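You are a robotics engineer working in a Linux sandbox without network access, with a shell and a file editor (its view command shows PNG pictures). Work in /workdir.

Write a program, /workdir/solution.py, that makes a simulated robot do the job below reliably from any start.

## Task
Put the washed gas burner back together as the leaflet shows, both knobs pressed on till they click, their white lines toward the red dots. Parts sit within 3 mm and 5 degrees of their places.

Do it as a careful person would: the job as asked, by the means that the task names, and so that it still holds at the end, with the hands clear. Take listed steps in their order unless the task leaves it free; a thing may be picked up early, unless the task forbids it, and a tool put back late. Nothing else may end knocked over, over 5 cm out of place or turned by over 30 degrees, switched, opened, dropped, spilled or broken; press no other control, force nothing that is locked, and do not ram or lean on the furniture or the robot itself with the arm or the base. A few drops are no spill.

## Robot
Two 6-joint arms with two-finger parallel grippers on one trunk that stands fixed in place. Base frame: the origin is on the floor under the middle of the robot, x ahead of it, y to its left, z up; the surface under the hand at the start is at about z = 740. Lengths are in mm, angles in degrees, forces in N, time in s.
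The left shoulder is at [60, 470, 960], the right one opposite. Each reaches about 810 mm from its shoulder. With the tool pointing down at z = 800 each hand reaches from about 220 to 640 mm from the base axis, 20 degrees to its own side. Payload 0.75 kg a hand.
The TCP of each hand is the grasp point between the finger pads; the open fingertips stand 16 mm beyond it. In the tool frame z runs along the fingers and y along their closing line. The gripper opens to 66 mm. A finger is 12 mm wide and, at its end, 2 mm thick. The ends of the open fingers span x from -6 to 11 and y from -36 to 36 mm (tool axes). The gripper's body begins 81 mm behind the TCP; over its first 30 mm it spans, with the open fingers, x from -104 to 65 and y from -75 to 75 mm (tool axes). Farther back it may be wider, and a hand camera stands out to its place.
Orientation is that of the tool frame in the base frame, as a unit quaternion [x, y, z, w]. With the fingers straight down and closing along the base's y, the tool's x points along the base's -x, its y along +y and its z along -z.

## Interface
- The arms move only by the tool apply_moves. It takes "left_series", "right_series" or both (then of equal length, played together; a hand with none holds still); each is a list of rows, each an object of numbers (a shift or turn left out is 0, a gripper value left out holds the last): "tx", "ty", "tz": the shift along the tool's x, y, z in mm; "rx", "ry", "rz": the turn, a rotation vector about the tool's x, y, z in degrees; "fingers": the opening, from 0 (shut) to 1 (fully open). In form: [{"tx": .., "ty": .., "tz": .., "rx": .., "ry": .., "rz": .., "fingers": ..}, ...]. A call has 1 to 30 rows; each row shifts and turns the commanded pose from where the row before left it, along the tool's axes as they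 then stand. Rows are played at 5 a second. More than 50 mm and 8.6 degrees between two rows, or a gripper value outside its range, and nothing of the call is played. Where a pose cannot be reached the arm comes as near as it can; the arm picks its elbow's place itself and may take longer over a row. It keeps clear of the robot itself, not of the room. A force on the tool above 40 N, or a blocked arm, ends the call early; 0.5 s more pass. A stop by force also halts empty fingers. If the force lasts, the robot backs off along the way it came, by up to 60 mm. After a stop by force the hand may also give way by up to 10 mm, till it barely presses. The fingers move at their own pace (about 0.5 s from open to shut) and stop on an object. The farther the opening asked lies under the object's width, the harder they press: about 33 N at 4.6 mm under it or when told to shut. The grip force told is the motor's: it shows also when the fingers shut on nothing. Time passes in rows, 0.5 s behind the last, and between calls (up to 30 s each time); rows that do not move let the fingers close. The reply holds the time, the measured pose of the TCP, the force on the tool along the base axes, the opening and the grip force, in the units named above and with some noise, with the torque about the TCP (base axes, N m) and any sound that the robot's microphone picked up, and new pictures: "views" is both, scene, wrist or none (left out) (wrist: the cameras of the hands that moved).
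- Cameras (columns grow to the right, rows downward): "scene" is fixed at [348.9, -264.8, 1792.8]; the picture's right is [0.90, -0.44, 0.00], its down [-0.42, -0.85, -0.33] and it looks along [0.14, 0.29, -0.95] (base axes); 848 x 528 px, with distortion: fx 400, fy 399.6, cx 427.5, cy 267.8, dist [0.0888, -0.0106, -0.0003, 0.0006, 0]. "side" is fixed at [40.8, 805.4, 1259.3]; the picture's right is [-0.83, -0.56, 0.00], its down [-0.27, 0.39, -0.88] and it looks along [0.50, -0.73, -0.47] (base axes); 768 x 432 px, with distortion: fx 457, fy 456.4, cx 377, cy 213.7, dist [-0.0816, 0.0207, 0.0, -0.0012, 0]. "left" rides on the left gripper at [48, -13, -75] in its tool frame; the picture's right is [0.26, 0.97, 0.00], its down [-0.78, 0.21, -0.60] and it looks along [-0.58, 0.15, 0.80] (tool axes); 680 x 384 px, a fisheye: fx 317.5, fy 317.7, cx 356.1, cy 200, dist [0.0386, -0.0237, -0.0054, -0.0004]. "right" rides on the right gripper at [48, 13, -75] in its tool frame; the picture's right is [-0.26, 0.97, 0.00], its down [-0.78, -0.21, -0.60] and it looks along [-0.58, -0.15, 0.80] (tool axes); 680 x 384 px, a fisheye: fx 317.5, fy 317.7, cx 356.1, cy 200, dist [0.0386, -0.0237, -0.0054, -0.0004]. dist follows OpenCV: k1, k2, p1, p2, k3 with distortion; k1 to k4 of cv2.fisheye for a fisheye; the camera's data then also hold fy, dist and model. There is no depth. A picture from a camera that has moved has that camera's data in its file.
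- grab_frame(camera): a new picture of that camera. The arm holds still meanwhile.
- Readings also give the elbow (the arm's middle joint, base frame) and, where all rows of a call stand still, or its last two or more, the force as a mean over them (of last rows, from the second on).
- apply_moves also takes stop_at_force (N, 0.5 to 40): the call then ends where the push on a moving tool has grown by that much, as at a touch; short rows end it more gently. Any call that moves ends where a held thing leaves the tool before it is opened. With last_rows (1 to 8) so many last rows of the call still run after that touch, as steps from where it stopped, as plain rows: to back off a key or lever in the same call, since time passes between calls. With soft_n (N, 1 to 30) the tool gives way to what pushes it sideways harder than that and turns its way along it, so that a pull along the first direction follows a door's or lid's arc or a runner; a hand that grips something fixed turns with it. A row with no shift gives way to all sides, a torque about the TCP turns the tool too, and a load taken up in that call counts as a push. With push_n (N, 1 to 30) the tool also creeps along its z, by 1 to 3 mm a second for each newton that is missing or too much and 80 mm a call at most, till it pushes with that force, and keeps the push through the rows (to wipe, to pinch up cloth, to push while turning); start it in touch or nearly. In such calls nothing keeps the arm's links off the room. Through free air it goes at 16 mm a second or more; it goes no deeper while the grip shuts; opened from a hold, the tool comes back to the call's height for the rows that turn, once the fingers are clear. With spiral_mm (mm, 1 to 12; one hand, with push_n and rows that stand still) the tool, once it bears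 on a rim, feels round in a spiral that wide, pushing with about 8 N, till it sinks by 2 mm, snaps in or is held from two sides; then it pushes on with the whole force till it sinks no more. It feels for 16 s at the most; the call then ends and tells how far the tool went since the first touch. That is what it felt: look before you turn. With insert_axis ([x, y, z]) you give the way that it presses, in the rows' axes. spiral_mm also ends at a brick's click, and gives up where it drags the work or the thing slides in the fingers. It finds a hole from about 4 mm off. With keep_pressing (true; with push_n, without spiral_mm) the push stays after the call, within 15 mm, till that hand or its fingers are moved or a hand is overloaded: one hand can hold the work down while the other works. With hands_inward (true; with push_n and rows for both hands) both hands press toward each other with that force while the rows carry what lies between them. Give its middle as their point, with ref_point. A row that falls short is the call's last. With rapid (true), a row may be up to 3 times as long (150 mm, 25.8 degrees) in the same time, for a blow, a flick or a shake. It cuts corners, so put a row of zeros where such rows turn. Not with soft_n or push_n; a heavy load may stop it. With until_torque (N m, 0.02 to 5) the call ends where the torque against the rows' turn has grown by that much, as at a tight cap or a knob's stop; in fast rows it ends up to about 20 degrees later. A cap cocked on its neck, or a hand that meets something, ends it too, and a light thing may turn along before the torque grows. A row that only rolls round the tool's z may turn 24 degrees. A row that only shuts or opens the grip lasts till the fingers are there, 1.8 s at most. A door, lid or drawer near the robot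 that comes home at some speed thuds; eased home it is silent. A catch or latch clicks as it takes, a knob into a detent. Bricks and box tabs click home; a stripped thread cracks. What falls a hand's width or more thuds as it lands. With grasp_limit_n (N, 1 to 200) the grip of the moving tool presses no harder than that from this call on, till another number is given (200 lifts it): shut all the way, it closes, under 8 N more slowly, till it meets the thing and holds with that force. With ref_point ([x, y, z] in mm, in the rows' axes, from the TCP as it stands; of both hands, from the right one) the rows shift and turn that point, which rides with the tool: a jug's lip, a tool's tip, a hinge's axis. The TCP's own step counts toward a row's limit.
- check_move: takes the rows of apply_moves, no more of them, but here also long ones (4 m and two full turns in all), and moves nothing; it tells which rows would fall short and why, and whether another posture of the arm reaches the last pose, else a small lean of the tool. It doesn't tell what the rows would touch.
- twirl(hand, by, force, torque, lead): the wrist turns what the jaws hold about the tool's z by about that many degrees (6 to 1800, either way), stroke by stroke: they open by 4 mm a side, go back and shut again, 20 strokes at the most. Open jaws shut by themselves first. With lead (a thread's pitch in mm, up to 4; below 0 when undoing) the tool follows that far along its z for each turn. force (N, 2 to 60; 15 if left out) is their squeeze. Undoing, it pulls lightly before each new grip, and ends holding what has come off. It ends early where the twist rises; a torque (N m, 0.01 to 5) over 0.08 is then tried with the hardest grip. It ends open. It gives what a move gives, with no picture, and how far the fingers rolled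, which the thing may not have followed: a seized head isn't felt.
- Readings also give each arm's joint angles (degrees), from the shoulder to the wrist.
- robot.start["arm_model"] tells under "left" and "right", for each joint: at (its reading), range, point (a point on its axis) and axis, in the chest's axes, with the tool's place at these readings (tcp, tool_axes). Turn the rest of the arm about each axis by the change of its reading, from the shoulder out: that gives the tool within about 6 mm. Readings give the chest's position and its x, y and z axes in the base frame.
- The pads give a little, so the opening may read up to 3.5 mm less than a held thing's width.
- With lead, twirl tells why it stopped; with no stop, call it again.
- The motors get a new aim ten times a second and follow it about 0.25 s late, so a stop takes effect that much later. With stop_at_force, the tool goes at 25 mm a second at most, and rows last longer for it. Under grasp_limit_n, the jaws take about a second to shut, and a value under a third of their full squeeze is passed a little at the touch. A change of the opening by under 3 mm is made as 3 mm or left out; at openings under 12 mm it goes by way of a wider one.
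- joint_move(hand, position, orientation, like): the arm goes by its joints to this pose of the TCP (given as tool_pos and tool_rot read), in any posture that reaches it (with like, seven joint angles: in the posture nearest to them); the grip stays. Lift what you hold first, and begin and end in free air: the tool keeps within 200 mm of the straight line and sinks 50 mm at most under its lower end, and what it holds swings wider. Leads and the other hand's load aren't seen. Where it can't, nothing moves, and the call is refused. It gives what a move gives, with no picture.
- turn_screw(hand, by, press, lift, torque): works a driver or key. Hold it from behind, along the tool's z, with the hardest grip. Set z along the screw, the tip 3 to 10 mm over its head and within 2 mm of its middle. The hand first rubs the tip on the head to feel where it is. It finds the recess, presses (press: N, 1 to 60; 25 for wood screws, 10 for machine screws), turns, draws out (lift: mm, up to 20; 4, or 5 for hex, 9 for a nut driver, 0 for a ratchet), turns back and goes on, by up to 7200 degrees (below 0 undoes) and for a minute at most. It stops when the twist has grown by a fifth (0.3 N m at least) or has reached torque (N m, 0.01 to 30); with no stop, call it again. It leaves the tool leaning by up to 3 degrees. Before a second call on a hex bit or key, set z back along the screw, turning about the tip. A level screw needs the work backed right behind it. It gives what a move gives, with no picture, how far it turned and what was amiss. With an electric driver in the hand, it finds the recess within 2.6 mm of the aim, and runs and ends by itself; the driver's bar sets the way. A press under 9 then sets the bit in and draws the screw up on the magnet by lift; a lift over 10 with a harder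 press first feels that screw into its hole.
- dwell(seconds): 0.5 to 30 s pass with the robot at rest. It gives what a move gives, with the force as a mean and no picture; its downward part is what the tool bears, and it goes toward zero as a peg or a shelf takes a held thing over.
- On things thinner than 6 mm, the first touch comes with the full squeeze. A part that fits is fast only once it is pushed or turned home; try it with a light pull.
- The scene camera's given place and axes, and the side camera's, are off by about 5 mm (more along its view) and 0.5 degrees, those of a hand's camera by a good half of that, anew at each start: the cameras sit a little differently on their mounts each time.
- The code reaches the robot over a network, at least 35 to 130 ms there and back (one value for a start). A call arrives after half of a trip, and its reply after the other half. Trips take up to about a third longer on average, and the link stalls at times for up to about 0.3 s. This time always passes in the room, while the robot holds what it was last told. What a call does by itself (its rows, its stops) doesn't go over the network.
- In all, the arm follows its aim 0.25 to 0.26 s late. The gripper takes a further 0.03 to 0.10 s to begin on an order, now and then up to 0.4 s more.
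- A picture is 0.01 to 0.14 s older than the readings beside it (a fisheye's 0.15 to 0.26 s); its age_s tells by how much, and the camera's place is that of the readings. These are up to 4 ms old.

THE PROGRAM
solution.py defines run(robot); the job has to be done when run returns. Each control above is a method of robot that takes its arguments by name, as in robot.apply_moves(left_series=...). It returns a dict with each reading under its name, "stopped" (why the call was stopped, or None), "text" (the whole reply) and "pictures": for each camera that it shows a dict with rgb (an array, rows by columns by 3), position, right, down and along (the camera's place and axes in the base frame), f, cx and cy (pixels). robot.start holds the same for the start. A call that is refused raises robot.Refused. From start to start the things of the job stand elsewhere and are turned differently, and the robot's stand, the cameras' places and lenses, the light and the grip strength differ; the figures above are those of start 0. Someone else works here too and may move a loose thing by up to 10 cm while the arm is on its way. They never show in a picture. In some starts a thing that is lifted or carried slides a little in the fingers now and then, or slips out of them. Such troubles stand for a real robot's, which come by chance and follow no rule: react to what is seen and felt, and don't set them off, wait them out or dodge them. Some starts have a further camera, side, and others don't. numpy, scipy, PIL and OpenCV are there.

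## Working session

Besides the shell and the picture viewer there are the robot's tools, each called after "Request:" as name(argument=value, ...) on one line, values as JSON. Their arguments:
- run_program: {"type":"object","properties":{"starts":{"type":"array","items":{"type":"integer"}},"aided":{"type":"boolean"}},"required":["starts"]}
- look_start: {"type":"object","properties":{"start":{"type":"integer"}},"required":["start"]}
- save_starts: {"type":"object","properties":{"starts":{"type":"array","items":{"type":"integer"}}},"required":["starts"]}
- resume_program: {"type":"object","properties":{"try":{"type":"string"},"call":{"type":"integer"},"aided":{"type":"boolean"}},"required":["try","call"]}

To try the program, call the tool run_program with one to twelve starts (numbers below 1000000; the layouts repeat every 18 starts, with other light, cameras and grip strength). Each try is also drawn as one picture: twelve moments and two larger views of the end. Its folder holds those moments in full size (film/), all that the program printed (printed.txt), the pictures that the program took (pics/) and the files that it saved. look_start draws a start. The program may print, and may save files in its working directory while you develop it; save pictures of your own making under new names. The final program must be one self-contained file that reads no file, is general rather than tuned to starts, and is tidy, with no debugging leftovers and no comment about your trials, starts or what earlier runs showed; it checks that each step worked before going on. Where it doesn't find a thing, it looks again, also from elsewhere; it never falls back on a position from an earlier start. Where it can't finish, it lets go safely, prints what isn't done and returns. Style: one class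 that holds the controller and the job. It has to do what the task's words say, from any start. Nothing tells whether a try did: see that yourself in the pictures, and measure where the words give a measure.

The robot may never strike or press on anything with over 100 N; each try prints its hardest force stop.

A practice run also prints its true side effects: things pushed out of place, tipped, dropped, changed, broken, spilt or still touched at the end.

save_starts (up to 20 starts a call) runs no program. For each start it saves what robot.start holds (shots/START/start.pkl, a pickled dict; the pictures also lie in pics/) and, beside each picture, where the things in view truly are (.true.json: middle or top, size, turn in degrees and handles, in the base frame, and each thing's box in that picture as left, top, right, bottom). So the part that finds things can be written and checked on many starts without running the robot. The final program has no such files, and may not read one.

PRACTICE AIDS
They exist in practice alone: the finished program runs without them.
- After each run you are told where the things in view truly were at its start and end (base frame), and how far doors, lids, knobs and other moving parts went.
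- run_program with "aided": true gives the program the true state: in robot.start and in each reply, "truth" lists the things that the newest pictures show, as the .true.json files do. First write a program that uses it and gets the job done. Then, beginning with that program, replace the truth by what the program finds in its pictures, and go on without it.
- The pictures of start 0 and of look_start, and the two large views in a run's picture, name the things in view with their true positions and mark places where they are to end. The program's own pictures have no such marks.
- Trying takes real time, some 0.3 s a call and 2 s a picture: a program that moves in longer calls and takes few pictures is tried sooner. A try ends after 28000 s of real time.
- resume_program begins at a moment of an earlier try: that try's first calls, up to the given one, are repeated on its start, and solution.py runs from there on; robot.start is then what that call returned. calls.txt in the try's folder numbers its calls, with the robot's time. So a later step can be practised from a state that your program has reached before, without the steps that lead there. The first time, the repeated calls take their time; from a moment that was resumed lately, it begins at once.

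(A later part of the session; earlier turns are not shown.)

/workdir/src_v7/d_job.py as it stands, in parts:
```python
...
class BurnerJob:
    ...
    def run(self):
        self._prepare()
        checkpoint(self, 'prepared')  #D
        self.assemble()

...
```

Request:
run_program(starts=[0,2,5,7,9,12,3,13], aided=true)

```text
start 0: the program ran to its end; ended at 1947 s after 855 calls; force stops 0; side effects: none; picture: runs/019_start0/film.png
truly, at the start (base frame, mm): boiling ring middle [526.0, 70.0, 791.0], turned -91.0 degrees; drip bowl middle [590.0, 328.0, 752.0], turned 6.0 degrees; mixer tube middle [437.0, 372.0, 755.0], turned 122.0 degrees; mixer tube middle [580.0, 477.0, 755.0], turned -45.0 degrees; burner head middle [414.0, 266.0, 770.0], turned 167.0 degrees; flame ring middle [448.0, -206.0, 750.0], turned -90.0 degrees; burner crown middle [512.0, -294.0, 757.0], turned -177.0 degrees; burner cap middle [398.0, -317.0, 752.0], turned 37.0 degrees; pan prong middle [578.0, -202.0, 790.0], turned -90.0 degrees; pan prong middle [638.0, -202.0, 790.0], turned -90.0 degrees; pan prong middle [578.0, -302.0, 790.0], turned -90.0 degrees; pan prong middle [638.0, -302.0, 790.0], turned -90.0 degrees; gas knob middle [367.0, 447.0, 756.0], turned 42.0 degrees; gas knob middle [455.0, 425.0, 756.0], turned -88.0 degrees; cream prong tray middle [523.0, -261.0, 751.0], turned -90.0 degrees; cream bowl tray middle [501.0, 352.0, 746.0], turned -88.0 degrees
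truly, at the end (base frame, mm): boiling ring middle [526.0, 70.0, 791.0], turned -91.0 degrees; drip bowl middle [545.0, 70.0, 819.0], turned 18.0 degrees; mixer tube middle [545.0, 54.0, 841.0], turned 176.0 degrees; mixer tube middle [545.0, 84.0, 841.0], turned -17.0 degrees; burner head middle [546.0, 69.0, 848.0], turned -137.0 degrees; flame ring middle [556.0, 70.0, 868.0], turned 35.0 degrees; burner crown middle [512.0, -294.0, 757.0], turned -177.0 degrees; burner cap middle [398.0, -317.0, 752.0], turned 37.0 degrees; pan prong middle [578.0, -202.0, 790.0], turned -90.0 degrees; pan prong middle [638.0, -202.0, 790.0], turned -90.0 degrees; pan prong middle [578.0, -302.0, 790.0], turned -90.0 degrees; pan prong middle [638.0, -302.0, 790.0], turned -90.0 degrees; gas knob middle [367.0, 447.0, 756.0], turned 42.0 degrees; gas knob middle [455.0, 425.0, 756.0], turned -88.0 degrees; cream prong tray middle [523.0, -261.0, 751.0], turned -90.0 degrees; spray rose middle [640.0, -555.0, 754.0], turned -90.0 degrees
Traceback (most recent call last):
  File "solution.py", line 1643, in run
    main(PROXY)
    ~~~~^^^^^^^
  File "solution.py", line 1586, in run
    BurnerJob(robot).run()
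    ~~~~~~~~~~~~~~~~~~~~^^
  File "solution.py", line 1576, in run
    self.assemble()
    ~~~~~~~~~~~~~^^
  File "solution.py", line 1580, in assemble
    self._fit_part(kind, seat)
    ~~~~~~~~~~~~~~^^^^^^^^^^^^
  File "solution.py", line 1555, in _fit_part
    self._locate(part)
    ~~~~~~~~~~~~^^^^^^
  File "solution.py", line 1285, in _locate
    raise Setback(f'the {kind.name} is nowhere to be seen')
<run_path>.Setback: the flame ring is nowhere to be seen

start 2: the program ran to its end; ended at 1520 s after 1074 calls; force stops 0; side effects: none; picture: runs/019_start2/film.png
truly, at the start (base frame, mm): boiling ring middle [539.0, -57.0, 791.0], turned -93.0 degrees; drip bowl middle [621.0, 218.0, 752.0], turned -87.0 degrees; mixer tube middle [595.0, 342.0, 755.0], turned -87.0 degrees; mixer tube middle [634.0, 365.0, 755.0], turned -122.0 degrees; burner head middle [440.0, 163.0, 770.0], turned -145.0 degrees; flame ring middle [439.0, -278.0, 750.0], turned -62.0 degrees; burner crown middle [542.0, -426.0, 757.0], turned -117.0 degrees; burner cap middle [554.0, -301.0, 752.0], turned 43.0 degrees; pan prong middle [605.0, -270.0, 790.0], turned -90.0 degrees; pan prong middle [665.0, -270.0, 790.0], turned -90.0 degrees; pan prong middle [605.0, -370.0, 790.0], turned -90.0 degrees; pan prong middle [665.0, -370.0, 790.0], turned -90.0 degrees; gas knob middle [416.0, 321.0, 756.0], turned 101.0 degrees; gas knob middle [513.0, 318.0, 756.0], turned -87.0 degrees
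truly, at the end (base frame, mm): boiling ring middle [538.0, -56.0, 791.0], turned -93.0 degrees; drip bowl middle [558.0, -58.0, 819.0], turned -118.0 degrees; mixer tube middle [557.0, -72.0, 841.0], turned 159.0 degrees; mixer tube middle [558.0, -42.0, 841.0], turned -95.0 degrees; burner head middle [558.0, -57.0, 848.0], turned -76.0 degrees; flame ring middle [558.0, -56.0, 864.0], turned -111.0 degrees; burner crown middle [558.0, -57.0, 870.0], turned 164.0 degrees; burner cap middle [558.0, -57.0, 884.0], turned 100.0 degrees; pan prong middle [606.0, -111.0, 855.0], turned -48.0 degrees; pan prong middle [612.0, -8.0, 856.0], turned 42.0 degrees; pan prong middle [503.0, -106.0, 856.0], turned -138.0 degrees; pan prong middle [508.0, -3.0, 855.0], turned 132.0 degrees; gas knob middle [417.0, -105.0, 822.0], turned -94.0 degrees; gas knob middle [422.0, 5.0, 822.0], turned -68.0 degrees

start 5: the program ran to its end; ended at 1916 s after 937 calls; force stops 0; side effects: none; picture: runs/019_start5/film.png
truly, at the start (base frame, mm): boiling ring middle [489.0, 1.0, 791.0], turned -87.0 degrees; drip bowl middle [556.0, 256.0, 752.0], turned -91.0 degrees; mixer tube middle [542.0, 357.0, 755.0], turned 149.0 degrees; mixer tube middle [622.0, 376.0, 755.0], turned -83.0 degrees; burner head middle [383.0, 223.0, 770.0], turned -6.0 degrees; flame ring middle [413.0, -254.0, 750.0], turned -24.0 degrees; burner crown middle [504.0, -382.0, 757.0], turned 1.0 degrees; burner cap middle [350.0, -368.0, 753.0], turned 162.0 degrees; pan prong middle [555.0, -220.0, 790.0], turned -90.0 degrees; pan prong middle [615.0, -220.0, 790.0], turned -90.0 degrees; pan prong middle [555.0, -320.0, 790.0], turned -90.0 degrees; pan prong middle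 [615.0, -320.0, 790.0], turned -90.0 degrees; gas knob middle [394.0, 352.0, 756.0], turned -137.0 degrees; gas knob middle [455.0, 362.0, 756.0], turned -91.0 degrees; cream prong tray middle [500.0, -280.0, 751.0], turned -90.0 degrees; cream bowl tray middle [496.0, 287.0, 746.0], turned -91.0 degrees
truly, at the end (base frame, mm): boiling ring middle [489.0, 1.0, 791.0], turned -87.0 degrees; drip bowl middle [509.0, 2.0, 819.0], turned 134.0 degrees; mixer tube middle [508.0, -13.0, 842.0], turned 42.0 degrees; mixer tube middle [507.0, 17.0, 841.0], turned -154.0 degrees; burner head middle [558.0, 4.0, 863.0], turned 4.0 degrees; flame ring middle [561.0, -25.0, 868.0], turned 78.0 degrees; burner crown middle [504.0, -382.0, 757.0], turned 1.0 degrees; burner cap middle [350.0, -368.0, 753.0], turned 162.0 degrees; pan prong middle [555.0, -220.0, 790.0], turned -90.0 degrees; pan prong middle [615.0, -220.0, 790.0], turned -90.0 degrees; pan prong middle [555.0, -320.0, 790.0], turned -90.0 degrees; pan prong middle [615.0, -320.0, 790.0], turned -90.0 degrees; gas knob middle [394.0, 352.0, 756.0], turned -137.0 degrees; gas knob middle [455.0, 362.0, 756.0], turned -91.0 degrees; spray rose middle [640.0, -605.0, 754.0], turned -90.0 degrees; furred cartridge middle [770.0, -595.0, 764.0], turned -90.0 degrees
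Traceback (most recent call last):
  File "solution.py", line 1643, in run
    main(PROXY)
    ~~~~^^^^^^^
  File "solution.py", line 1586, in run
    BurnerJob(robot).run()
    ~~~~~~~~~~~~~~~~~~~~^^
  File "solution.py", line 1576, in run
    self.assemble()
    ~~~~~~~~~~~~~^^
  File "solution.py", line 1580, in assemble
    self._fit_part(kind, seat)
    ~~~~~~~~~~~~~~^^^^^^^^^^^^
  File "solution.py", line 1555, in _fit_part
    self._locate(part)
    ~~~~~~~~~~~~^^^^^^
  File "solution.py", line 1285, in _locate
    raise Setback(f'the {kind.name} is nowhere to be seen')
<run_path>.Setback: the flame ring is nowhere to be seen

start 7: the program ran to its end; ended at 1156 s after 780 calls; force stops 0; side effects: none; picture: runs/019_start7/film.png
truly, at the start (base frame, mm): boiling ring middle [475.0, 107.0, 791.0], turned -84.0 degrees; drip bowl middle [520.0, 377.0, 752.0], turned -88.0 degrees; mixer tube middle [467.0, 493.0, 755.0], turned 89.0 degrees; mixer tube middle [538.0, 489.0, 755.0], turned -120.0 degrees; burner head middle [348.0, 370.0, 770.0], turned 125.0 degrees; flame ring middle [423.0, -97.0, 750.0], turned 180.0 degrees; burner crown middle [481.0, -240.0, 757.0], turned -79.0 degrees; burner cap middle [359.0, -232.0, 752.0], turned 20.0 degrees; pan prong middle [526.0, -120.0, 790.0], turned -91.0 degrees; pan prong middle [586.0, -122.0, 790.0], turned -91.0 degrees; pan prong middle [523.0, -220.0, 790.0], turned -91.0 degrees; pan prong middle [583.0, -222.0, 790.0], turned -91.0 degrees; gas knob middle [341.0, 476.0, 756.0], turned -88.0 degrees; gas knob middle [413.0, 478.0, 756.0], turned -88.0 degrees; cream bowl tray middle [459.0, 405.0, 746.0], turned -88.0 degrees; cream prong tray middle [469.0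, -179.0, 751.0], turned -91.0 degrees
truly, at the end (base frame, mm): boiling ring middle [475.0, 107.0, 791.0], turned -84.0 degrees; drip bowl middle [494.0, 108.0, 819.0], turned -87.0 degrees; mixer tube middle [492.0, 123.0, 841.0], turned 31.0 degrees; mixer tube middle [495.0, 93.0, 841.0], turned -141.0 degrees; burner head middle [494.0, 109.0, 848.0], turned 49.0 degrees; flame ring middle [494.0, 109.0, 864.0], turned -132.0 degrees; burner crown middle [494.0, 109.0, 870.0], turned -4.0 degrees; burner cap middle [495.0, 109.0, 884.0], turned -169.0 degrees; pan prong middle [550.0, 62.0, 856.0], turned -38.0 degrees; pan prong middle [437.0, 154.0, 856.0], turned 141.0 degrees; pan prong middle [540.0, 165.0, 856.0], turned 51.0 degrees; pan prong middle [447.0, 51.0, 856.0], turned -129.0 degrees; gas knob middle [351.0, 149.0, 822.0], turned -84.0 degrees; gas knob middle [362.0, 40.0, 822.0], turned -84.0 degrees; cream bowl tray middle [459.0, 405.0, 746.0], turned -88.0 degrees; new cartridge middle [585.0, -660.0, 764.0], turned -90.0 degrees

start 9: the program ran to its end; ended at 1187 s after 889 calls; force stops 0; side effects: none; picture: runs/019_start9/film.png
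truly, at the start (base frame, mm): boiling ring middle [443.0, -56.0, 791.0], turned -87.0 degrees; drip bowl middle [512.0, 224.0, 752.0], turned -92.0 degrees; mixer tube middle [443.0, 328.0, 755.0], turned -23.0 degrees; mixer tube middle [544.0, 104.0, 751.0], turned 113.0 degrees; burner head middle [348.0, 200.0, 770.0], turned -151.0 degrees; flame ring middle [340.0, -308.0, 750.0], turned -167.0 degrees; burner crown middle [447.0, -320.0, 757.0], turned 179.0 degrees; burner cap middle [347.0, -430.0, 752.0], turned -76.0 degrees; pan prong middle [505.0, -312.0, 790.0], turned -93.0 degrees; pan prong middle [565.0, -315.0, 790.0], turned -93.0 degrees; pan prong middle [501.0, -412.0, 790.0], turned -93.0 degrees; pan prong middle [561.0, -415.0, 790.0], turned -93.0 degrees; gas knob middle [340.0, 334.0, 756.0], turned -92.0 degrees; gas knob middle [394.0, 335.0, 756.0], turned -100.0 degrees; cream bowl tray middle [453.0, 256.0, 746.0], turned -92.0 degrees; cream prong tray middle [447.0, -370.0, 751.0], turned -93.0 degrees
truly, at the end (base frame, mm): boiling ring middle [443.0, -56.0, 791.0], turned -87.0 degrees; drip bowl middle [462.0, -55.0, 819.0], turned -83.0 degrees; mixer tube middle [463.0, -70.0, 841.0], turned 102.0 degrees; mixer tube middle [461.0, -40.0, 841.0], turned 146.0 degrees; burner head middle [462.0, -55.0, 848.0], turned -12.0 degrees; flame ring middle [462.0, -55.0, 864.0], turned 150.0 degrees; burner crown middle [462.0, -55.0, 870.0], turned -133.0 degrees; burner cap middle [463.0, -54.0, 884.0], turned -103.0 degrees; pan prong middle [517.0, -105.0, 856.0], turned -42.0 degrees; pan prong middle [413.0, -110.0, 856.0], turned -132.0 degrees; pan prong middle [511.0, -1.0, 856.0], turned 48.0 degrees; pan prong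 middle [406.0, -6.0, 856.0], turned 136.0 degrees; gas knob middle [321.0, -7.0, 822.0], turned -87.0 degrees; gas knob middle [327.0, -117.0, 822.0], turned -77.0 degrees; spray rose middle [590.0, -655.0, 754.0], turned -90.0 degrees; cream prong tray middle [445.0, -371.0, 751.0], turned -93.0 degrees

start 12: the program ran to its end; ended at 1139 s after 856 calls; force stops 0; side effects: none; picture: runs/019_start12/film.png
truly, at the start (base frame, mm): boiling ring middle [469.0, 100.0, 791.0], turned -92.0 degrees; drip bowl middle [520.0, 351.0, 752.0], turned 3.0 degrees; mixer tube middle [357.0, 429.0, 755.0], turned -32.0 degrees; mixer tube middle [677.0, 428.0, 751.0], turned -168.0 degrees; burner head middle [354.0, 316.0, 770.0], turned -134.0 degrees; flame ring middle [384.0, -130.0, 750.0], turned -90.0 degrees; burner crown middle [440.0, -217.0, 757.0], turned 180.0 degrees; burner cap middle [371.0, -268.0, 752.0], turned 100.0 degrees; pan prong middle [514.0, -126.0, 790.0], turned -90.0 degrees; pan prong middle [574.0, -126.0, 790.0], turned -90.0 degrees; pan prong middle [513.0, -226.0, 790.0], turned -90.0 degrees; pan prong middle [573.0, -226.0, 790.0], turned -90.0 degrees; gas knob middle [303.0, 443.0, 756.0], turned 18.0 degrees; gas knob middle [443.0, 488.0, 756.0], turned -63.0 degrees; cream bowl tray middle [444.0, 403.0, 746.0], turned -89.0 degrees; cream prong tray middle [458.0, -185.0, 751.0], turned -90.0 degrees
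truly, at the end (base frame, mm): boiling ring middle [469.0, 100.0, 791.0], turned -92.0 degrees; drip bowl middle [488.0, 99.0, 819.0], turned -6.0 degrees; mixer tube middle [487.0, 84.0, 841.0], turned -9.0 degrees; mixer tube middle [488.0, 114.0, 841.0], turned 109.0 degrees; burner head middle [488.0, 100.0, 848.0], turned -153.0 degrees; flame ring middle [487.0, 99.0, 864.0], turned -17.0 degrees; burner crown middle [488.0, 100.0, 870.0], turned -76.0 degrees; burner cap middle [488.0, 100.0, 884.0], turned -111.0 degrees; pan prong middle [539.0, 45.0, 856.0], turned -46.0 degrees; pan prong middle [437.0, 153.0, 856.0], turned 133.0 degrees; pan prong middle [435.0, 49.0, 855.0], turned -137.0 degrees; pan prong middle [541.0, 150.0, 856.0], turned 43.0 degrees; gas knob middle [351.0, 158.0, 822.0], turned -93.0 degrees; gas knob middle [348.0, 48.0, 822.0], turned -91.0 degrees; cream bowl tray middle [444.0, 403.0, 746.0], turned -89.0 degrees; new cartridge middle [585.0, -660.0, 764.0], turned -90.0 degrees

start 3: the program ran to its end; ended at 1485 s after 1147 calls; force stops 0; side effects: none; picture: runs/019_start3/film.png
truly, at the start (base frame, mm): boiling ring middle [475.0, -8.0, 791.0], turned -90.0 degrees; drip bowl middle [506.0, 264.0, 752.0], turned -85.0 degrees; mixer tube middle [437.0, 370.0, 755.0], turned 21.0 degrees; mixer tube middle [556.0, 371.0, 755.0], turned 101.0 degrees; burner head middle [355.0, 184.0, 770.0], turned 7.0 degrees; flame ring middle [375.0, -248.0, 750.0], turned -144.0 degrees; burner crown middle [363.0, -381.0, 757.0], turned -79.0 degrees; burner cap middle [298.0, -367.0, 753.0], turned -110.0 degrees; pan prong middle [504.0, -227.0, 790.0], turned -93.0 degrees; pan prong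 middle [564.0, -230.0, 790.0], turned -93.0 degrees; pan prong middle [499.0, -326.0, 790.0], turned -93.0 degrees; pan prong middle [558.0, -330.0, 790.0], turned -93.0 degrees; gas knob middle [298.0, 316.0, 756.0], turned 154.0 degrees; gas knob middle [364.0, 380.0, 756.0], turned -42.0 degrees; cream bowl tray middle [444.0, 288.0, 746.0], turned -85.0 degrees; cream prong tray middle [446.0, -283.0, 751.0], turned -93.0 degrees
truly, at the end (base frame, mm): boiling ring middle [475.0, -8.0, 791.0], turned -90.0 degrees; drip bowl middle [495.0, -9.0, 819.0], turned -87.0 degrees; mixer tube middle [495.0, 6.0, 841.0], turned -124.0 degrees; mixer tube middle [494.0, -24.0, 841.0], turned -21.0 degrees; burner head middle [494.0, -8.0, 848.0], turned 124.0 degrees; flame ring middle [495.0, -8.0, 864.0], turned -10.0 degrees; burner crown middle [495.0, -7.0, 870.0], turned 51.0 degrees; burner cap middle [495.0, -7.0, 884.0], turned 100.0 degrees; pan prong middle [442.0, -59.0, 855.0], turned -135.0 degrees; pan prong middle [443.0, 44.0, 856.0], turned 135.0 degrees; pan prong middle [545.0, -60.0, 855.0], turned -45.0 degrees; pan prong middle [547.0, 45.0, 856.0], turned 43.0 degrees; gas knob middle [356.0, 47.0, 822.0], turned -91.0 degrees; gas knob middle [356.0, -63.0, 822.0], turned -97.0 degrees; spray rose middle [590.0, -605.0, 754.0], turned -90.0 degrees; swirl ring middle [590.0, -680.0, 754.0], turned -90.0 degrees

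start 13: the program ran to its end; ended at 644 s after 433 calls; force stops 0; side effects: none; picture: runs/019_start13/film.png
truly, at the start (base frame, mm): boiling ring middle [461.0, -37.0, 791.0], turned -88.0 degrees; drip bowl middle [506.0, 223.0, 752.0], turned -88.0 degrees; mixer tube middle [483.0, 347.0, 755.0], turned -88.0 degrees; mixer tube middle [582.0, 322.0, 755.0], turned 89.0 degrees; burner head middle [325.0, 208.0, 770.0], turned 12.0 degrees; flame ring middle [361.0, -278.0, 750.0], turned -66.0 degrees; burner crown middle [449.0, -406.0, 757.0], turned 138.0 degrees; burner cap middle [484.0, -342.0, 752.0], turned -2.0 degrees; pan prong middle [524.0, -294.0, 790.0], turned -90.0 degrees; pan prong middle [584.0, -293.0, 790.0], turned -90.0 degrees; pan prong middle [525.0, -394.0, 790.0], turned -90.0 degrees; pan prong middle [585.0, -393.0, 790.0], turned -90.0 degrees; gas knob middle [356.0, 316.0, 756.0], turned -37.0 degrees; gas knob middle [435.0, 347.0, 756.0], turned 6.0 degrees; cream bowl tray middle [446.0, 251.0, 746.0], turned -88.0 degrees; cream prong tray middle [470.0, -354.0, 751.0], turned -90.0 degrees
truly, at the end (base frame, mm): boiling ring middle [461.0, -37.0, 791.0], turned -88.0 degrees; drip bowl middle [480.0, -37.0, 819.0], turned -39.0 degrees; mixer tube middle [480.0, -51.0, 841.0], turned 155.0 degrees; mixer tube middle [480.0, -22.0, 841.0], turned 21.0 degrees; burner head middle [480.0, -36.0, 848.0], turned 152.0 degrees; flame ring middle [480.0, -35.0, 864.0], turned 73.0 degrees; burner crown middle [481.0, -36.0, 870.0], turned 139.0 degrees; burner cap middle [481.0, -36.0, 884.0], turned 0.0 degrees; pan prong middle [533.0, -86.0, 856.0], turned -43.0 degrees; pan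 prong middle [586.0, -335.0, 749.0], turned -150.0 degrees; pan prong middle [527.0, -393.0, 790.0], turned -90.0 degrees; pan prong middle [585.0, -393.0, 790.0], turned -90.0 degrees; gas knob middle [356.0, 317.0, 756.0], turned -37.0 degrees; gas knob middle [435.0, 347.0, 756.0], turned 6.0 degrees; cream prong tray middle [470.0, -353.0, 751.0], turned -90.0 degrees; spray rose middle [590.0, -655.0, 754.0], turned -90.0 degrees
Traceback (most recent call last):
  File "solution.py", line 1643, in run
    main(PROXY)
    ~~~~^^^^^^^
  File "solution.py", line 1586, in run
    BurnerJob(robot).run()
    ~~~~~~~~~~~~~~~~~~~~^^
  File "solution.py", line 1576, in run
    self.assemble()
    ~~~~~~~~~~~~~^^
  File "solution.py", line 1580, in assemble
    self._fit_part(kind, seat)
    ~~~~~~~~~~~~~~^^^^^^^^^^^^
  File "solution.py", line 1560, in _fit_part
    move = self._plan(part, self.base @ seat)
  File "solution.py", line 1384, in _plan
    raise Setback(f'no grasp takes the {kind.name} to its place')
<run_path>.Setback: no grasp takes the pan prong to its place
```

```bash
cd /workdir; for s in 0 2 5 7 9 12 3 13; do echo == $s; dev/n 019_start$s | grep -E 'SETBACK|checkpoint|cpu' | awk '{printf "%s | ", $0} END {print ""}' | sed 's/checkpoint/cp/g' ; done
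```

```text
== 0
 46 144 cp prepared |  84 190 cp 0 |  102 220 SETBACK the mixer tube slipped out of the hand |  139 271 cp 1 |  175 314 cp 2 |  218 363 cp 3 |  327 488 SETBACK the flame ring slipped out of the hand |  401 694 SETBACK the flame ring is nowhere to be seen |  477 903 SETBACK the flame ring is nowhere to be seen |  553 1108 SETBACK the flame ring is nowhere to be seen |  629 1314 SETBACK the flame ring is nowhere to be seen |  703 1518 SETBACK the flame ring is nowhere to be seen |  779 1729 SETBACK the flame ring is nowhere to be seen |  855 1946 SETBACK the flame ring is nowhere to be seen |  855 1946 cpu 258.17 | 
== 2
 46 139 cp prepared |  87 201 cp 0 |  136 266 cp 1 |  168 310 cp 2 |  183 334 SETBACK the burner head slipped out of the hand |  227 407 cp 3 |  264 463 cp 4 |  304 513 cp 5 |  336 553 cp 6 |  392 633 cp 7 |  552 794 cp 8 |  563 815 SETBACK the fingers did not close on the pan prong |  636 922 cp 9 |  728 1071 SETBACK the fingers did not close on the pan prong |  855 1212 SETBACK the pan prong is not seen on its seat |  919 1289 cp 10 |  924 1307 SETBACK the knob is no longer where it was |  946 1342 SETBACK the fingers did not close on the knob |  967 1379 SETBACK the fingers did not close on the knob | 1015 1442 cp 11 | 1071 1509 cp 12 | 1074 1520 cpu 73.25 | 
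== 5
 51 169 cp prepared |  90 217 cp 0 |  136 279 cp 1 |  205 352 cp 2 |  247 399 cp 3 |  398 554 SETBACK the flame ring does not go in |  471 613 SETBACK the flame ring is not seen on its seat |  546 809 SETBACK the flame ring is nowhere to be seen |  625 1028 SETBACK the flame ring is nowhere to be seen |  704 1244 SETBACK the flame ring is nowhere to be seen |  781 1469 SETBACK the flame ring is nowhere to be seen |  858 1682 SETBACK the flame ring is nowhere to be seen |  937 1916 SETBACK the flame ring is nowhere to be seen |  937 1916 cpu 238.28 | 
== 7
 44 141 cp prepared |  82 186 cp 0 |  117 229 cp 1 |  162 282 cp 2 |  203 330 cp 3 |  243 395 cp 4 |  288 451 cp 5 |  325 507 cp 6 |  374 566 cp 7 |  443 641 SETBACK the pan prong is not seen on its seat |  449 659 cp 8 |  582 872 cp 9 |  683 1022 SETBACK the pan prong is not seen on its seat |  686 1031 cp 10 |  738 1097 cp 11 |  777 1147 cp 12 |  780 1156 cpu 51.56 | 
== 9
 48 150 cp prepared |  53 163 SETBACK the drip bowl is no longer where it was |  93 216 cp 0 |  141 279 cp 1 |  176 328 cp 2 |  222 380 cp 3 |  258 431 cp 4 |  294 472 cp 5 |  328 514 cp 6 |  389 578 cp 7 |  448 640 cp 8 |  586 782 SETBACK the pan prong does not go in |  619 810 cp 9 |  756 988 cp 10 |  779 1030 SETBACK the fingers did not close on the knob |  798 1058 SETBACK the fingers did not close on the knob |  844 1122 cp 11 |  886 1176 cp 12 |  889 1187 cpu 54.82 | 
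== 12
 44 140 cp prepared |  80 181 cp 0 |  136 240 cp 1 |  184 301 cp 2 |  226 348 cp 3 |  366 501 cp 4 |  411 565 cp 5 |  484 648 cp 6 |  533 704 cp 7 |  589 762 cp 8 |  662 860 SETBACK the pan prong is not seen on its seat |  665 871 cp 9 |  771 1022 cp 10 |  814 1080 cp 11 |  853 1128 cp 12 |  856 1139 cpu 54.64 | 
== 3
 56 189 cp prepared |  115 250 cp 0 |  156 298 cp 1 |  212 362 cp 2 |  255 410 cp 3 |  392 555 SETBACK the flame ring does not go in |  514 655 SETBACK the flame ring does not go in |  542 679 cp 4 |  560 710 SETBACK the burner crown slipped out of the hand |  602 764 cp 5 |  639 812 cp 6 |  694 891 cp 7 |  754 955 cp 8 |  883 1147 cp 9 |  988 1296 cp 10 | 1010 1336 SETBACK the fingers did not close on the knob | 1051 1382 cp 11 | 1144 1475 cp 12 | 1147 1485 cpu 64.80 | 
== 13
 47 152 cp prepared |  85 198 cp 0 |  132 253 cp 1 |  168 298 cp 2 |  212 348 cp 3 |  248 405 cp 4 |  286 450 cp 5 |  319 488 cp 6 |  373 564 cp 7 |  415 612 SETBACK the pan prong slipped out of the hand |  421 631 SETBACK no grasp takes the pan prong to its place |  423 633 SETBACK no grasp takes the pan prong to its place |  425 636 SETBACK no grasp takes the pan prong to its place |  427 638 SETBACK no grasp takes the pan prong to its place |  429 640 SETBACK no grasp takes the pan prong to its place |  431 642 SETBACK no grasp takes the pan prong to its place |  433 644 SETBACK no grasp takes the pan prong to its place |  433 644 cpu 46.17 | 
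```

```bash
cd /workdir; dev/n 019_start2 | awk '/checkpoint 10/{f=1} f' | grep -v creep | head -120
```

```text
 919 1289 checkpoint 10
 921 1295 tray 0.93 204 [14.77 -0.87]
 921 1295 measure knob 1.00 85 [515.01 314.69 744.16] 0.92 0.05 [ 0.35 -0.18 0.02]
 921 1295 measure knob 0.93 80 [417.23 318.37 744.16] -170.14 0.07 [-1.44 0.57 -0.18]
 921 1295 MOVE knob _pick left 4.35 31 35.00 q [-27.82 40.85 68.48 16.4 83.91 51. ]
 924 1307 measure knob 0.00 137 [515.01 314.69 744.16] 0.92 0.05 [0. 0. 0.]
 924 1307 SETBACK the knob is no longer where it was
 926 1311 tray 0.95 160 [-0.68 0.31]
 926 1311 measure knob 0.00 87 [515.01 314.69 744.16] 0.92 0.05 [0. 0. 0.]
 926 1311 measure knob 0.93 76 [417.07 318.23 743.99] -170.10 0.09 [-0.17 -0.14 -0.17]
 926 1311 measure knob 0.83 54 [603.18 341.57 744.47] -18.46 0.04 [-0.83 -2.13 -0.16]
 928 1316 tray 0.99 146 [ 1.23 -0.65]
 928 1316 measure knob 0.77 87 [602.55 341.38 744.66] -17.46 0.03 [-0.63 -0.19 0.19]
 928 1316 MOVE knob _pick left 4.28 212 35.00 q [ -3.96 43.18 64.51 -20.09 69.22 -93.9 ]
 931 1327 measure knob 0.78 122 [603.32 340.15 744.58] -17.13 0.14 [ 0.77 -1.23 -0.07]
 943 1339 closed 36.10 30.50
 946 1342 SETBACK the fingers did not close on the knob
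 948 1348 tray 1.00 201 [-0.22 0.3 ]
 948 1348 measure knob 0.79 86 [603.91 341.2 744.71] -16.93 0.15 [0.59 1.05 0.13]
 948 1348 MOVE knob _pick left 7.48 34 35.00 q [-22.55 42.45 65.93 21.91 70.61 93.2 ]
 952 1363 measure knob 0.70 136 [604.29 340.85 744.69] -16.74 0.12 [ 0.38 -0.35 -0.03]
 964 1375 closed 33.00 30.50
 967 1379 SETBACK the fingers did not close on the knob
 969 1383 tray 0.99 127 [0.34 0.73]
 969 1383 measure knob 0.92 86 [418.03 318.57 744.09] -169.85 0.13 [0.97 0.34 0.1 ]
 969 1383 MOVE knob _pick left 7.85 34 35.00 q [ -9.91 12.3 118.07 -25.31 46.48 -89.3 ]
 972 1391 measure knob 0.84 134 [418. 318.84 744.18] -169.76 0.24 [-0.04 0.28 0.09]
 984 1403 closed 29.00 30.50
 986 1404 held 0.81 0.81 130 [-0.14 -0.13 0.6 1.05 0.16 -0.83] opening 29.00
 986 1404 MOVE knob _put left 3.32 34 35.00 q [-22.06 45.75 76.88 -0.43 92.46 0.8 ]
 990 1420 base left 0.96 76 [-0.12 0.42 -0.06 0.05 0.03 0.01]
 990 1420 held 0.85 0.85 132 [ 0.11 0.07 0.21 -0.08 -0.51 -0.44] opening 29.00
1010 1438 !! ['heard: snap']
1010 1438 inserted 0 [0. 0.] [ 1.23 -0.87 -2.14 0.27 -1.19 0.41] True
1011 1438 base left 1.00 33 [ 0.28 0.11 0.05 0.01 -0.02 0.01]
1011 1438 held 0.85 0.85 130 [-0.68 0.43 0.5 0.49 0.92 -0.51] opening 28.80
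1015 1442 base left 0.61 99 [-0.51 0.91 -0.08 0.1 0.06 0.06]
1015 1442 placed knob 0.87 0.87 83 [-0.65 1.54 -0.2 -0.04 -0.43 -0.63]
1015 1442 sits -0.05 [-0.65 1.54 -0.2 ] 0.44 -0.63
1015 1442 checkpoint 11
1018 1450 tray 1.00 255 [ 0.01 -0.65]
1018 1450 measure knob 0.79 86 [608.74 341.48 744.69] -16.71 0.14 [4.45 0.63 0. ]
1018 1450 MOVE knob _pick left 4.85 142 10.00 q [-18.24 29.34 84.66 16.39 50.49 135.2 ]
1021 1459 measure knob 0.69 117 [608.98 341.05 744.51] -16.51 0.18 [ 0.24 -0.43 -0.18]
1039 1475 closed 28.80 30.50
1041 1477 held 0.07 0.69 130 [ 2.74 -1.21 -0.06 0.69 0.49 -0.18] opening 28.80
1041 1477 MOVE knob _put left 2.23 142 10.00 q [-11.22 43.72 69.28 -6.41 55.58 41.4 ]
1044 1485 base left 0.68 59 [-0.1 0.68 -0.24 0.06 0.02 0.04]
1044 1485 held 0.59 0.59 97 [-0.03 0. 0. -0.06 0.19 0.02] opening 28.80
1066 1505 !! ['heard: snap']
1066 1505 inserted 0 [0. 0.] [ 1.67 0.1 -1.84 -1.08 -1.59 0.91] True
1067 1505 base left 0.14 43 [ 0.03 0.18 0. 0.01 -0. 0.01]
1067 1505 held 0.43 0.43 81 [-0.15 -0.04 -0.04 0.17 0.38 0. ] opening 28.80
1071 1509 base left 0.64 53 [ 0.05 0.49 -0.1 0.04 0. 0.03]
1071 1509 placed knob 0.60 0.60 90 [-0.48 1. -0.31 -0.51 -0.1 0.07]
1071 1509 sits -0.14 [-0.48 1. -0.31] 0.52 0.07
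1071 1509 checkpoint 12
1074 1520 cpu 73.25
```

```bash
cd /workdir; cat dev/replay.py; cat dev/trace.py; cat dev/common.py; cat runs/019_start2/printed.txt | head -20; ls runs/019_start2 | head -20
```

```text
from lib import *
import lib
def rlog(name):
    L=runlog(name)
    return L
def thawpics(r):
    r=dict(r); r['pictures']={c:{k:(cv2.imdecode(v,cv2.IMREAD_UNCHANGED) if k=='rgb' and v.ndim<3 else v) for k,v in p.items()} for c,p in (r.get('pictures') or {}).items()}
    return r
class Done(Exception): pass
class Mock:
    class Refused(Exception): pass
    def __init__(s,L,n=0,stop=None):
        s.L=L; s.n=n; s.start=thawpics(L[0][2]); s.stop=stop or len(L)-1; s.sent=[]
    def __getattr__(s,name):
        def call(**kw):
            if s.n>=s.stop: raise Done('end of log')
            s.n+=1; n,k,r=s.L[s.n]
            if n!=name: raise Done(f'diverged at {s.n}: {name} vs {n}')
            if 'refused' in r: raise s.Refused(r['refused'])
            return thawpics(r)
        return call
KINDS = dict(BOWL=BOWL, TUBE=TUBE, HEAD=HEAD, RING=RING, CROWN=CROWN, CAP=CAP, PRONG=PRONG, KNOB=KNOB)
def thaw(b):
    import io
    class U(pickle.Unpickler):
        def persistent_load(s, n): return KINDS[n]
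    return U(io.BytesIO(b)).load()
def rundir(name): return sorted(glob.glob(f'/workdir/runs/{name}*'))[-1]
def job(name,check=None,stop=None,verbose=True):
    L=runlog(name); M=Mock(L,stop=stop)
    lib.say=(lambda *a: print(M.n,*[('%.2f'%x if isinstance(x,float) else x) for x in a])) if verbose else (lambda *a:None)
    lib.checkpoint=lambda *a:None
    if check is None: return BurnerJob(M),M
    n,b=pickle.load(open(rundir(name)+'/check.pkl','rb'))[check]
    J=BurnerJob.__new__(BurnerJob); J.__dict__.update(thaw(b)); J.robot=M; M.n=n
    return J,M
def commands(L):
    """True commanded joints after each call, from the rows."""
    cmd={h:None for h in SHOULDERS}; out=[]
    rd=lambda r,h: np.array(r[h+'_joint angles'])[[0,1,3,4,5,6]]*JOINT_SIGNS[h]
    for h in cmd: cmd[h]=forward(h,rd(L[0][2],h))
    for i,(n,k,r) in enumerate(L):
        if 'refused' in r: continue
        if n=='joint_move':
            T=shift(k['position']); T[:3,:3]=Rotation.from_quat(k['orientation']).as_matrix(); cmd[k['hand']]=T
            out.append((i,k['hand'],backward(k['hand'],T)[None],rd(r,k['hand']),r))
        if n=='apply_moves':
            for h in cmd:
                if h+'_series' in k:
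                    Q=[backward(h,cmd[h])]
                    for row in k[h+'_series']:
                        cmd[h]=cmd[h]@twist([row.get(a,0) for a in ROW]); Q.append(backward(h,cmd[h]))
                    out.append((i,h,np.array(Q),rd(r,h),r))
    return out
FITS=[]
_fit=lib.fit
def spy(M):
    def f(picture,shape,expected,cov,start=None,others=(),reaches=(5,3,2,1.5),**k):
        r=_fit(picture,shape,expected,cov,start,others,reaches,**k); FITS.append((M.n,picture,shape,expected,r)); return r
    lib.fit=f
def sheet(calls,z=1,crop=None,cols=2,name='f',gamma=0.7,expected=True):
    ims=[]
    for n in calls:
        F=[f for f in FITS if f[0]==n]
        if not F: continue
        im=show(F[0][1],[f[4] for f in F],z,gamma)
        if expected:
            for f in F: overlay(im,f[1],f[2],f[3],z,(255,255,0))
        if crop: im=im[crop[1]*z:crop[3]*z,crop[0]*z:crop[2]*z].copy()
        cv2.putText(im,str(n),(4,14),0,0.5,(255,255,255),1); ims.append(im)
    save(name,tile(ims,cols))
def resumed(name,stop=None,verbose=True):
    """Job as it stood at the start of a resumed try."""
    import re,base64,zlib
    src=open(rundir(name)+'/solution.py').read(); L=runlog(name)
    m=re.search(r"b64decode\(b'([^']*)'",src)
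    if not m:
        J,M=job(name,stop=stop,verbose=verbose); spy(M); return J,M
    n=int(re.search(r'robot.n = (\d+)',src).group(1)); L=[L[0]]*n+L
    M=Mock(L,n,stop)
    lib.say=(lambda *a: print(M.n,*[('%.2f'%x if isinstance(x,float) else x) for x in a])) if verbose else (lambda *a:None)
    lib.checkpoint=lambda *a:None
    J=BurnerJob.__new__(BurnerJob); J.__dict__.update(thaw(zlib.decompress(base64.b64decode(m.group(1))))); J.robot=M; spy(M)
    return J,M
def play(f,*a):
    try: f(*a)
    except (Done,Setback) as e: print('ended:',repr(e))
def replay_body(run,stop=None):
    import re
    J,M=resumed(run,stop)
    src=open(rundir(run)+'/solution.py').read()
    body=src[src.index('job.robot = robot; robot.n'):].split('\n',1)[1]
    import textwrap
    g=dict(vars(lib)); g.update(job=J,robot=M,say=lib.say,checkpoint=lambda *a:None)
    play(exec,textwrap.dedent(body),g)
    return J,M
def fromcheck(run,check,stop,verbose=False):
    J,M=job(run,check,stop=stop,verbose=verbose); spy(M)
    play(J.assemble,check+1 if isinstance(check,int) else 0)
    return J,M
from replay import *
run,a,b=sys.argv[1],int(sys.argv[2]),int(sys.argv[3]); name=sys.argv[4] if len(sys.argv)>4 else None
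L=runlog(run)
for i in range(a,min(b+1,len(L))):
    n,k,r=L[i]
    if 'refused' in r: print(i,n,'REFUSED',r['refused']); continue
    h=next((h for h in ('left','right') if h+'_series' in k or k.get('hand')==h or k.get('camera')==h),'right')
    rr=reading(L,i); q=np.array(rr[h+'_joint angles'])[[0,1,3,4,5,6]]*JOINT_SIGNS[h]
    th=[t for t in r.get('truth',[]) if name and name in t['name']]
    t=min(th,key=lambda t:np.linalg.norm(np.array(t['centre'])-rr[h+'_tool_pos'])) if th else None
    print(i,n[:5],h[0],len(k.get(h+'_series',[])),np.array(rr[h+'_tool_pos']),q,np.array(rr[h+'_contact_force']),rr[h+'_opening'],'' if t is None else '%s y%d t%d f%d'%([int(c) for c in t['centre']],t['yaw'],t['tilt'],t['foot_top_z'][0]))
import pickle, json, numpy as np, cv2
from PIL import Image
def load(i): return pickle.load(open(f'/workdir/shots/{i}/start.pkl','rb'))
def truth(i,cam='scene'): return json.load(open(f'/workdir/shots/{i}/pics/000_{cam}.true.json'))['things']
def save(name,img): Image.fromarray(np.ascontiguousarray(img).astype(np.uint8)).save(f'/workdir/v/{name}.png')
def tile(ims,cols):
    h=max(i.shape[0] for i in ims); w=max(i.shape[1] for i in ims)
    rows=(len(ims)+cols-1)//cols
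    out=np.zeros((rows*h,cols*w,3),np.uint8)
    for k,i in enumerate(ims):
        if i.ndim==2: i=np.dstack([i]*3)
        out[k//cols*h:k//cols*h+i.shape[0],k%cols*w:k%cols*w+i.shape[1]]=i
    return out
def runlog(name):
    import glob
    d=sorted(glob.glob(f'/workdir/runs/{name}*'))[-1]
    import os
    if os.path.exists(d+'/log.pkl'): return pickle.load(open(d+'/log.pkl','rb'))
    f=open(d+'/log.pks','rb'); L=[]
    try:
        while True: L.append(pickle.load(f))
    except (EOFError,pickle.UnpicklingError): return L
def pics(L):
    out=[]
    for i,(n,k,r) in enumerate(L):
        for c,p in (r.get('pictures') or {}).items(): out.append((i,c,p))
    return out
def camT(p):
    R=np.array([p['right'],p['down'],p['along']],float).T
    u,_,v=np.linalg.svd(R); T=np.eye(4); T[:3,:3]=u@v; T[:3,3]=p['position']; return T
def proj_c(p,X):
    X=np.asarray(X,float); d=p['dist']
    x,y,z=X[...,0],X[...,1],X[...,2]
    if p['model']=='fisheye':
        r=np.hypot(x,y)+1e-9; t=np.arctan2(r,z); t2=t*t
        s=t*(1+t2*(d[0]+t2*(d[1]+t2*(d[2]+t2*d[3]))))/r
        u,v=x*s,y*s
    else:
        x=x/z;y=y/z;r2=x*x+y*y; k=1+r2*(d[0]+r2*(d[1]+r2*d[4]))
        u=x*k+2*d[2]*x*y+d[3]*(r2+2*x*x); v=y*k+d[2]*(r2+2*y*y)+2*d[3]*x*y
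    return np.stack([p['cx']+p['f']*u,p['cy']+p['fy']*v],-1)
def proj(p,X,T=None):
    if T is None: T=camT(p)
    return proj_c(p,(np.asarray(X,float)-T[:3,3])@T[:3,:3])
def rays_c(p,uv):
    uv=np.asarray(uv,float); d=p['dist']
    a=np.stack([(uv[...,0]-p['cx'])/p['f'],(uv[...,1]-p['cy'])/p['fy']],-1)
    rd=np.linalg.norm(a,axis=-1)+1e-9; t=rd.copy()
    for _ in range(20):
        t2=t*t; t=rd/(1+t2*(d[0]+t2*(d[1]+t2*(d[2]+t2*d[3]))))
    return np.concatenate([a*(np.sin(t)/rd)[...,None],np.cos(t)[...,None]],-1)
def rect(p,O,ex,ey,nx,ny,T=None):
    g=np.asarray(O,float)+np.arange(nx)[None,:,None]*np.asarray(ex,float)+np.arange(ny)[:,None,None]*np.asarray(ey,float)
    uv=proj(p,g,T).astype(np.float32)
    return cv2.remap(p['rgb'],uv[...,0],uv[...,1],cv2.INTER_CUBIC)
calls.txt
check.pkl
film
film.png
log.pks
notes.txt
pics
printed.txt
solution.py
```

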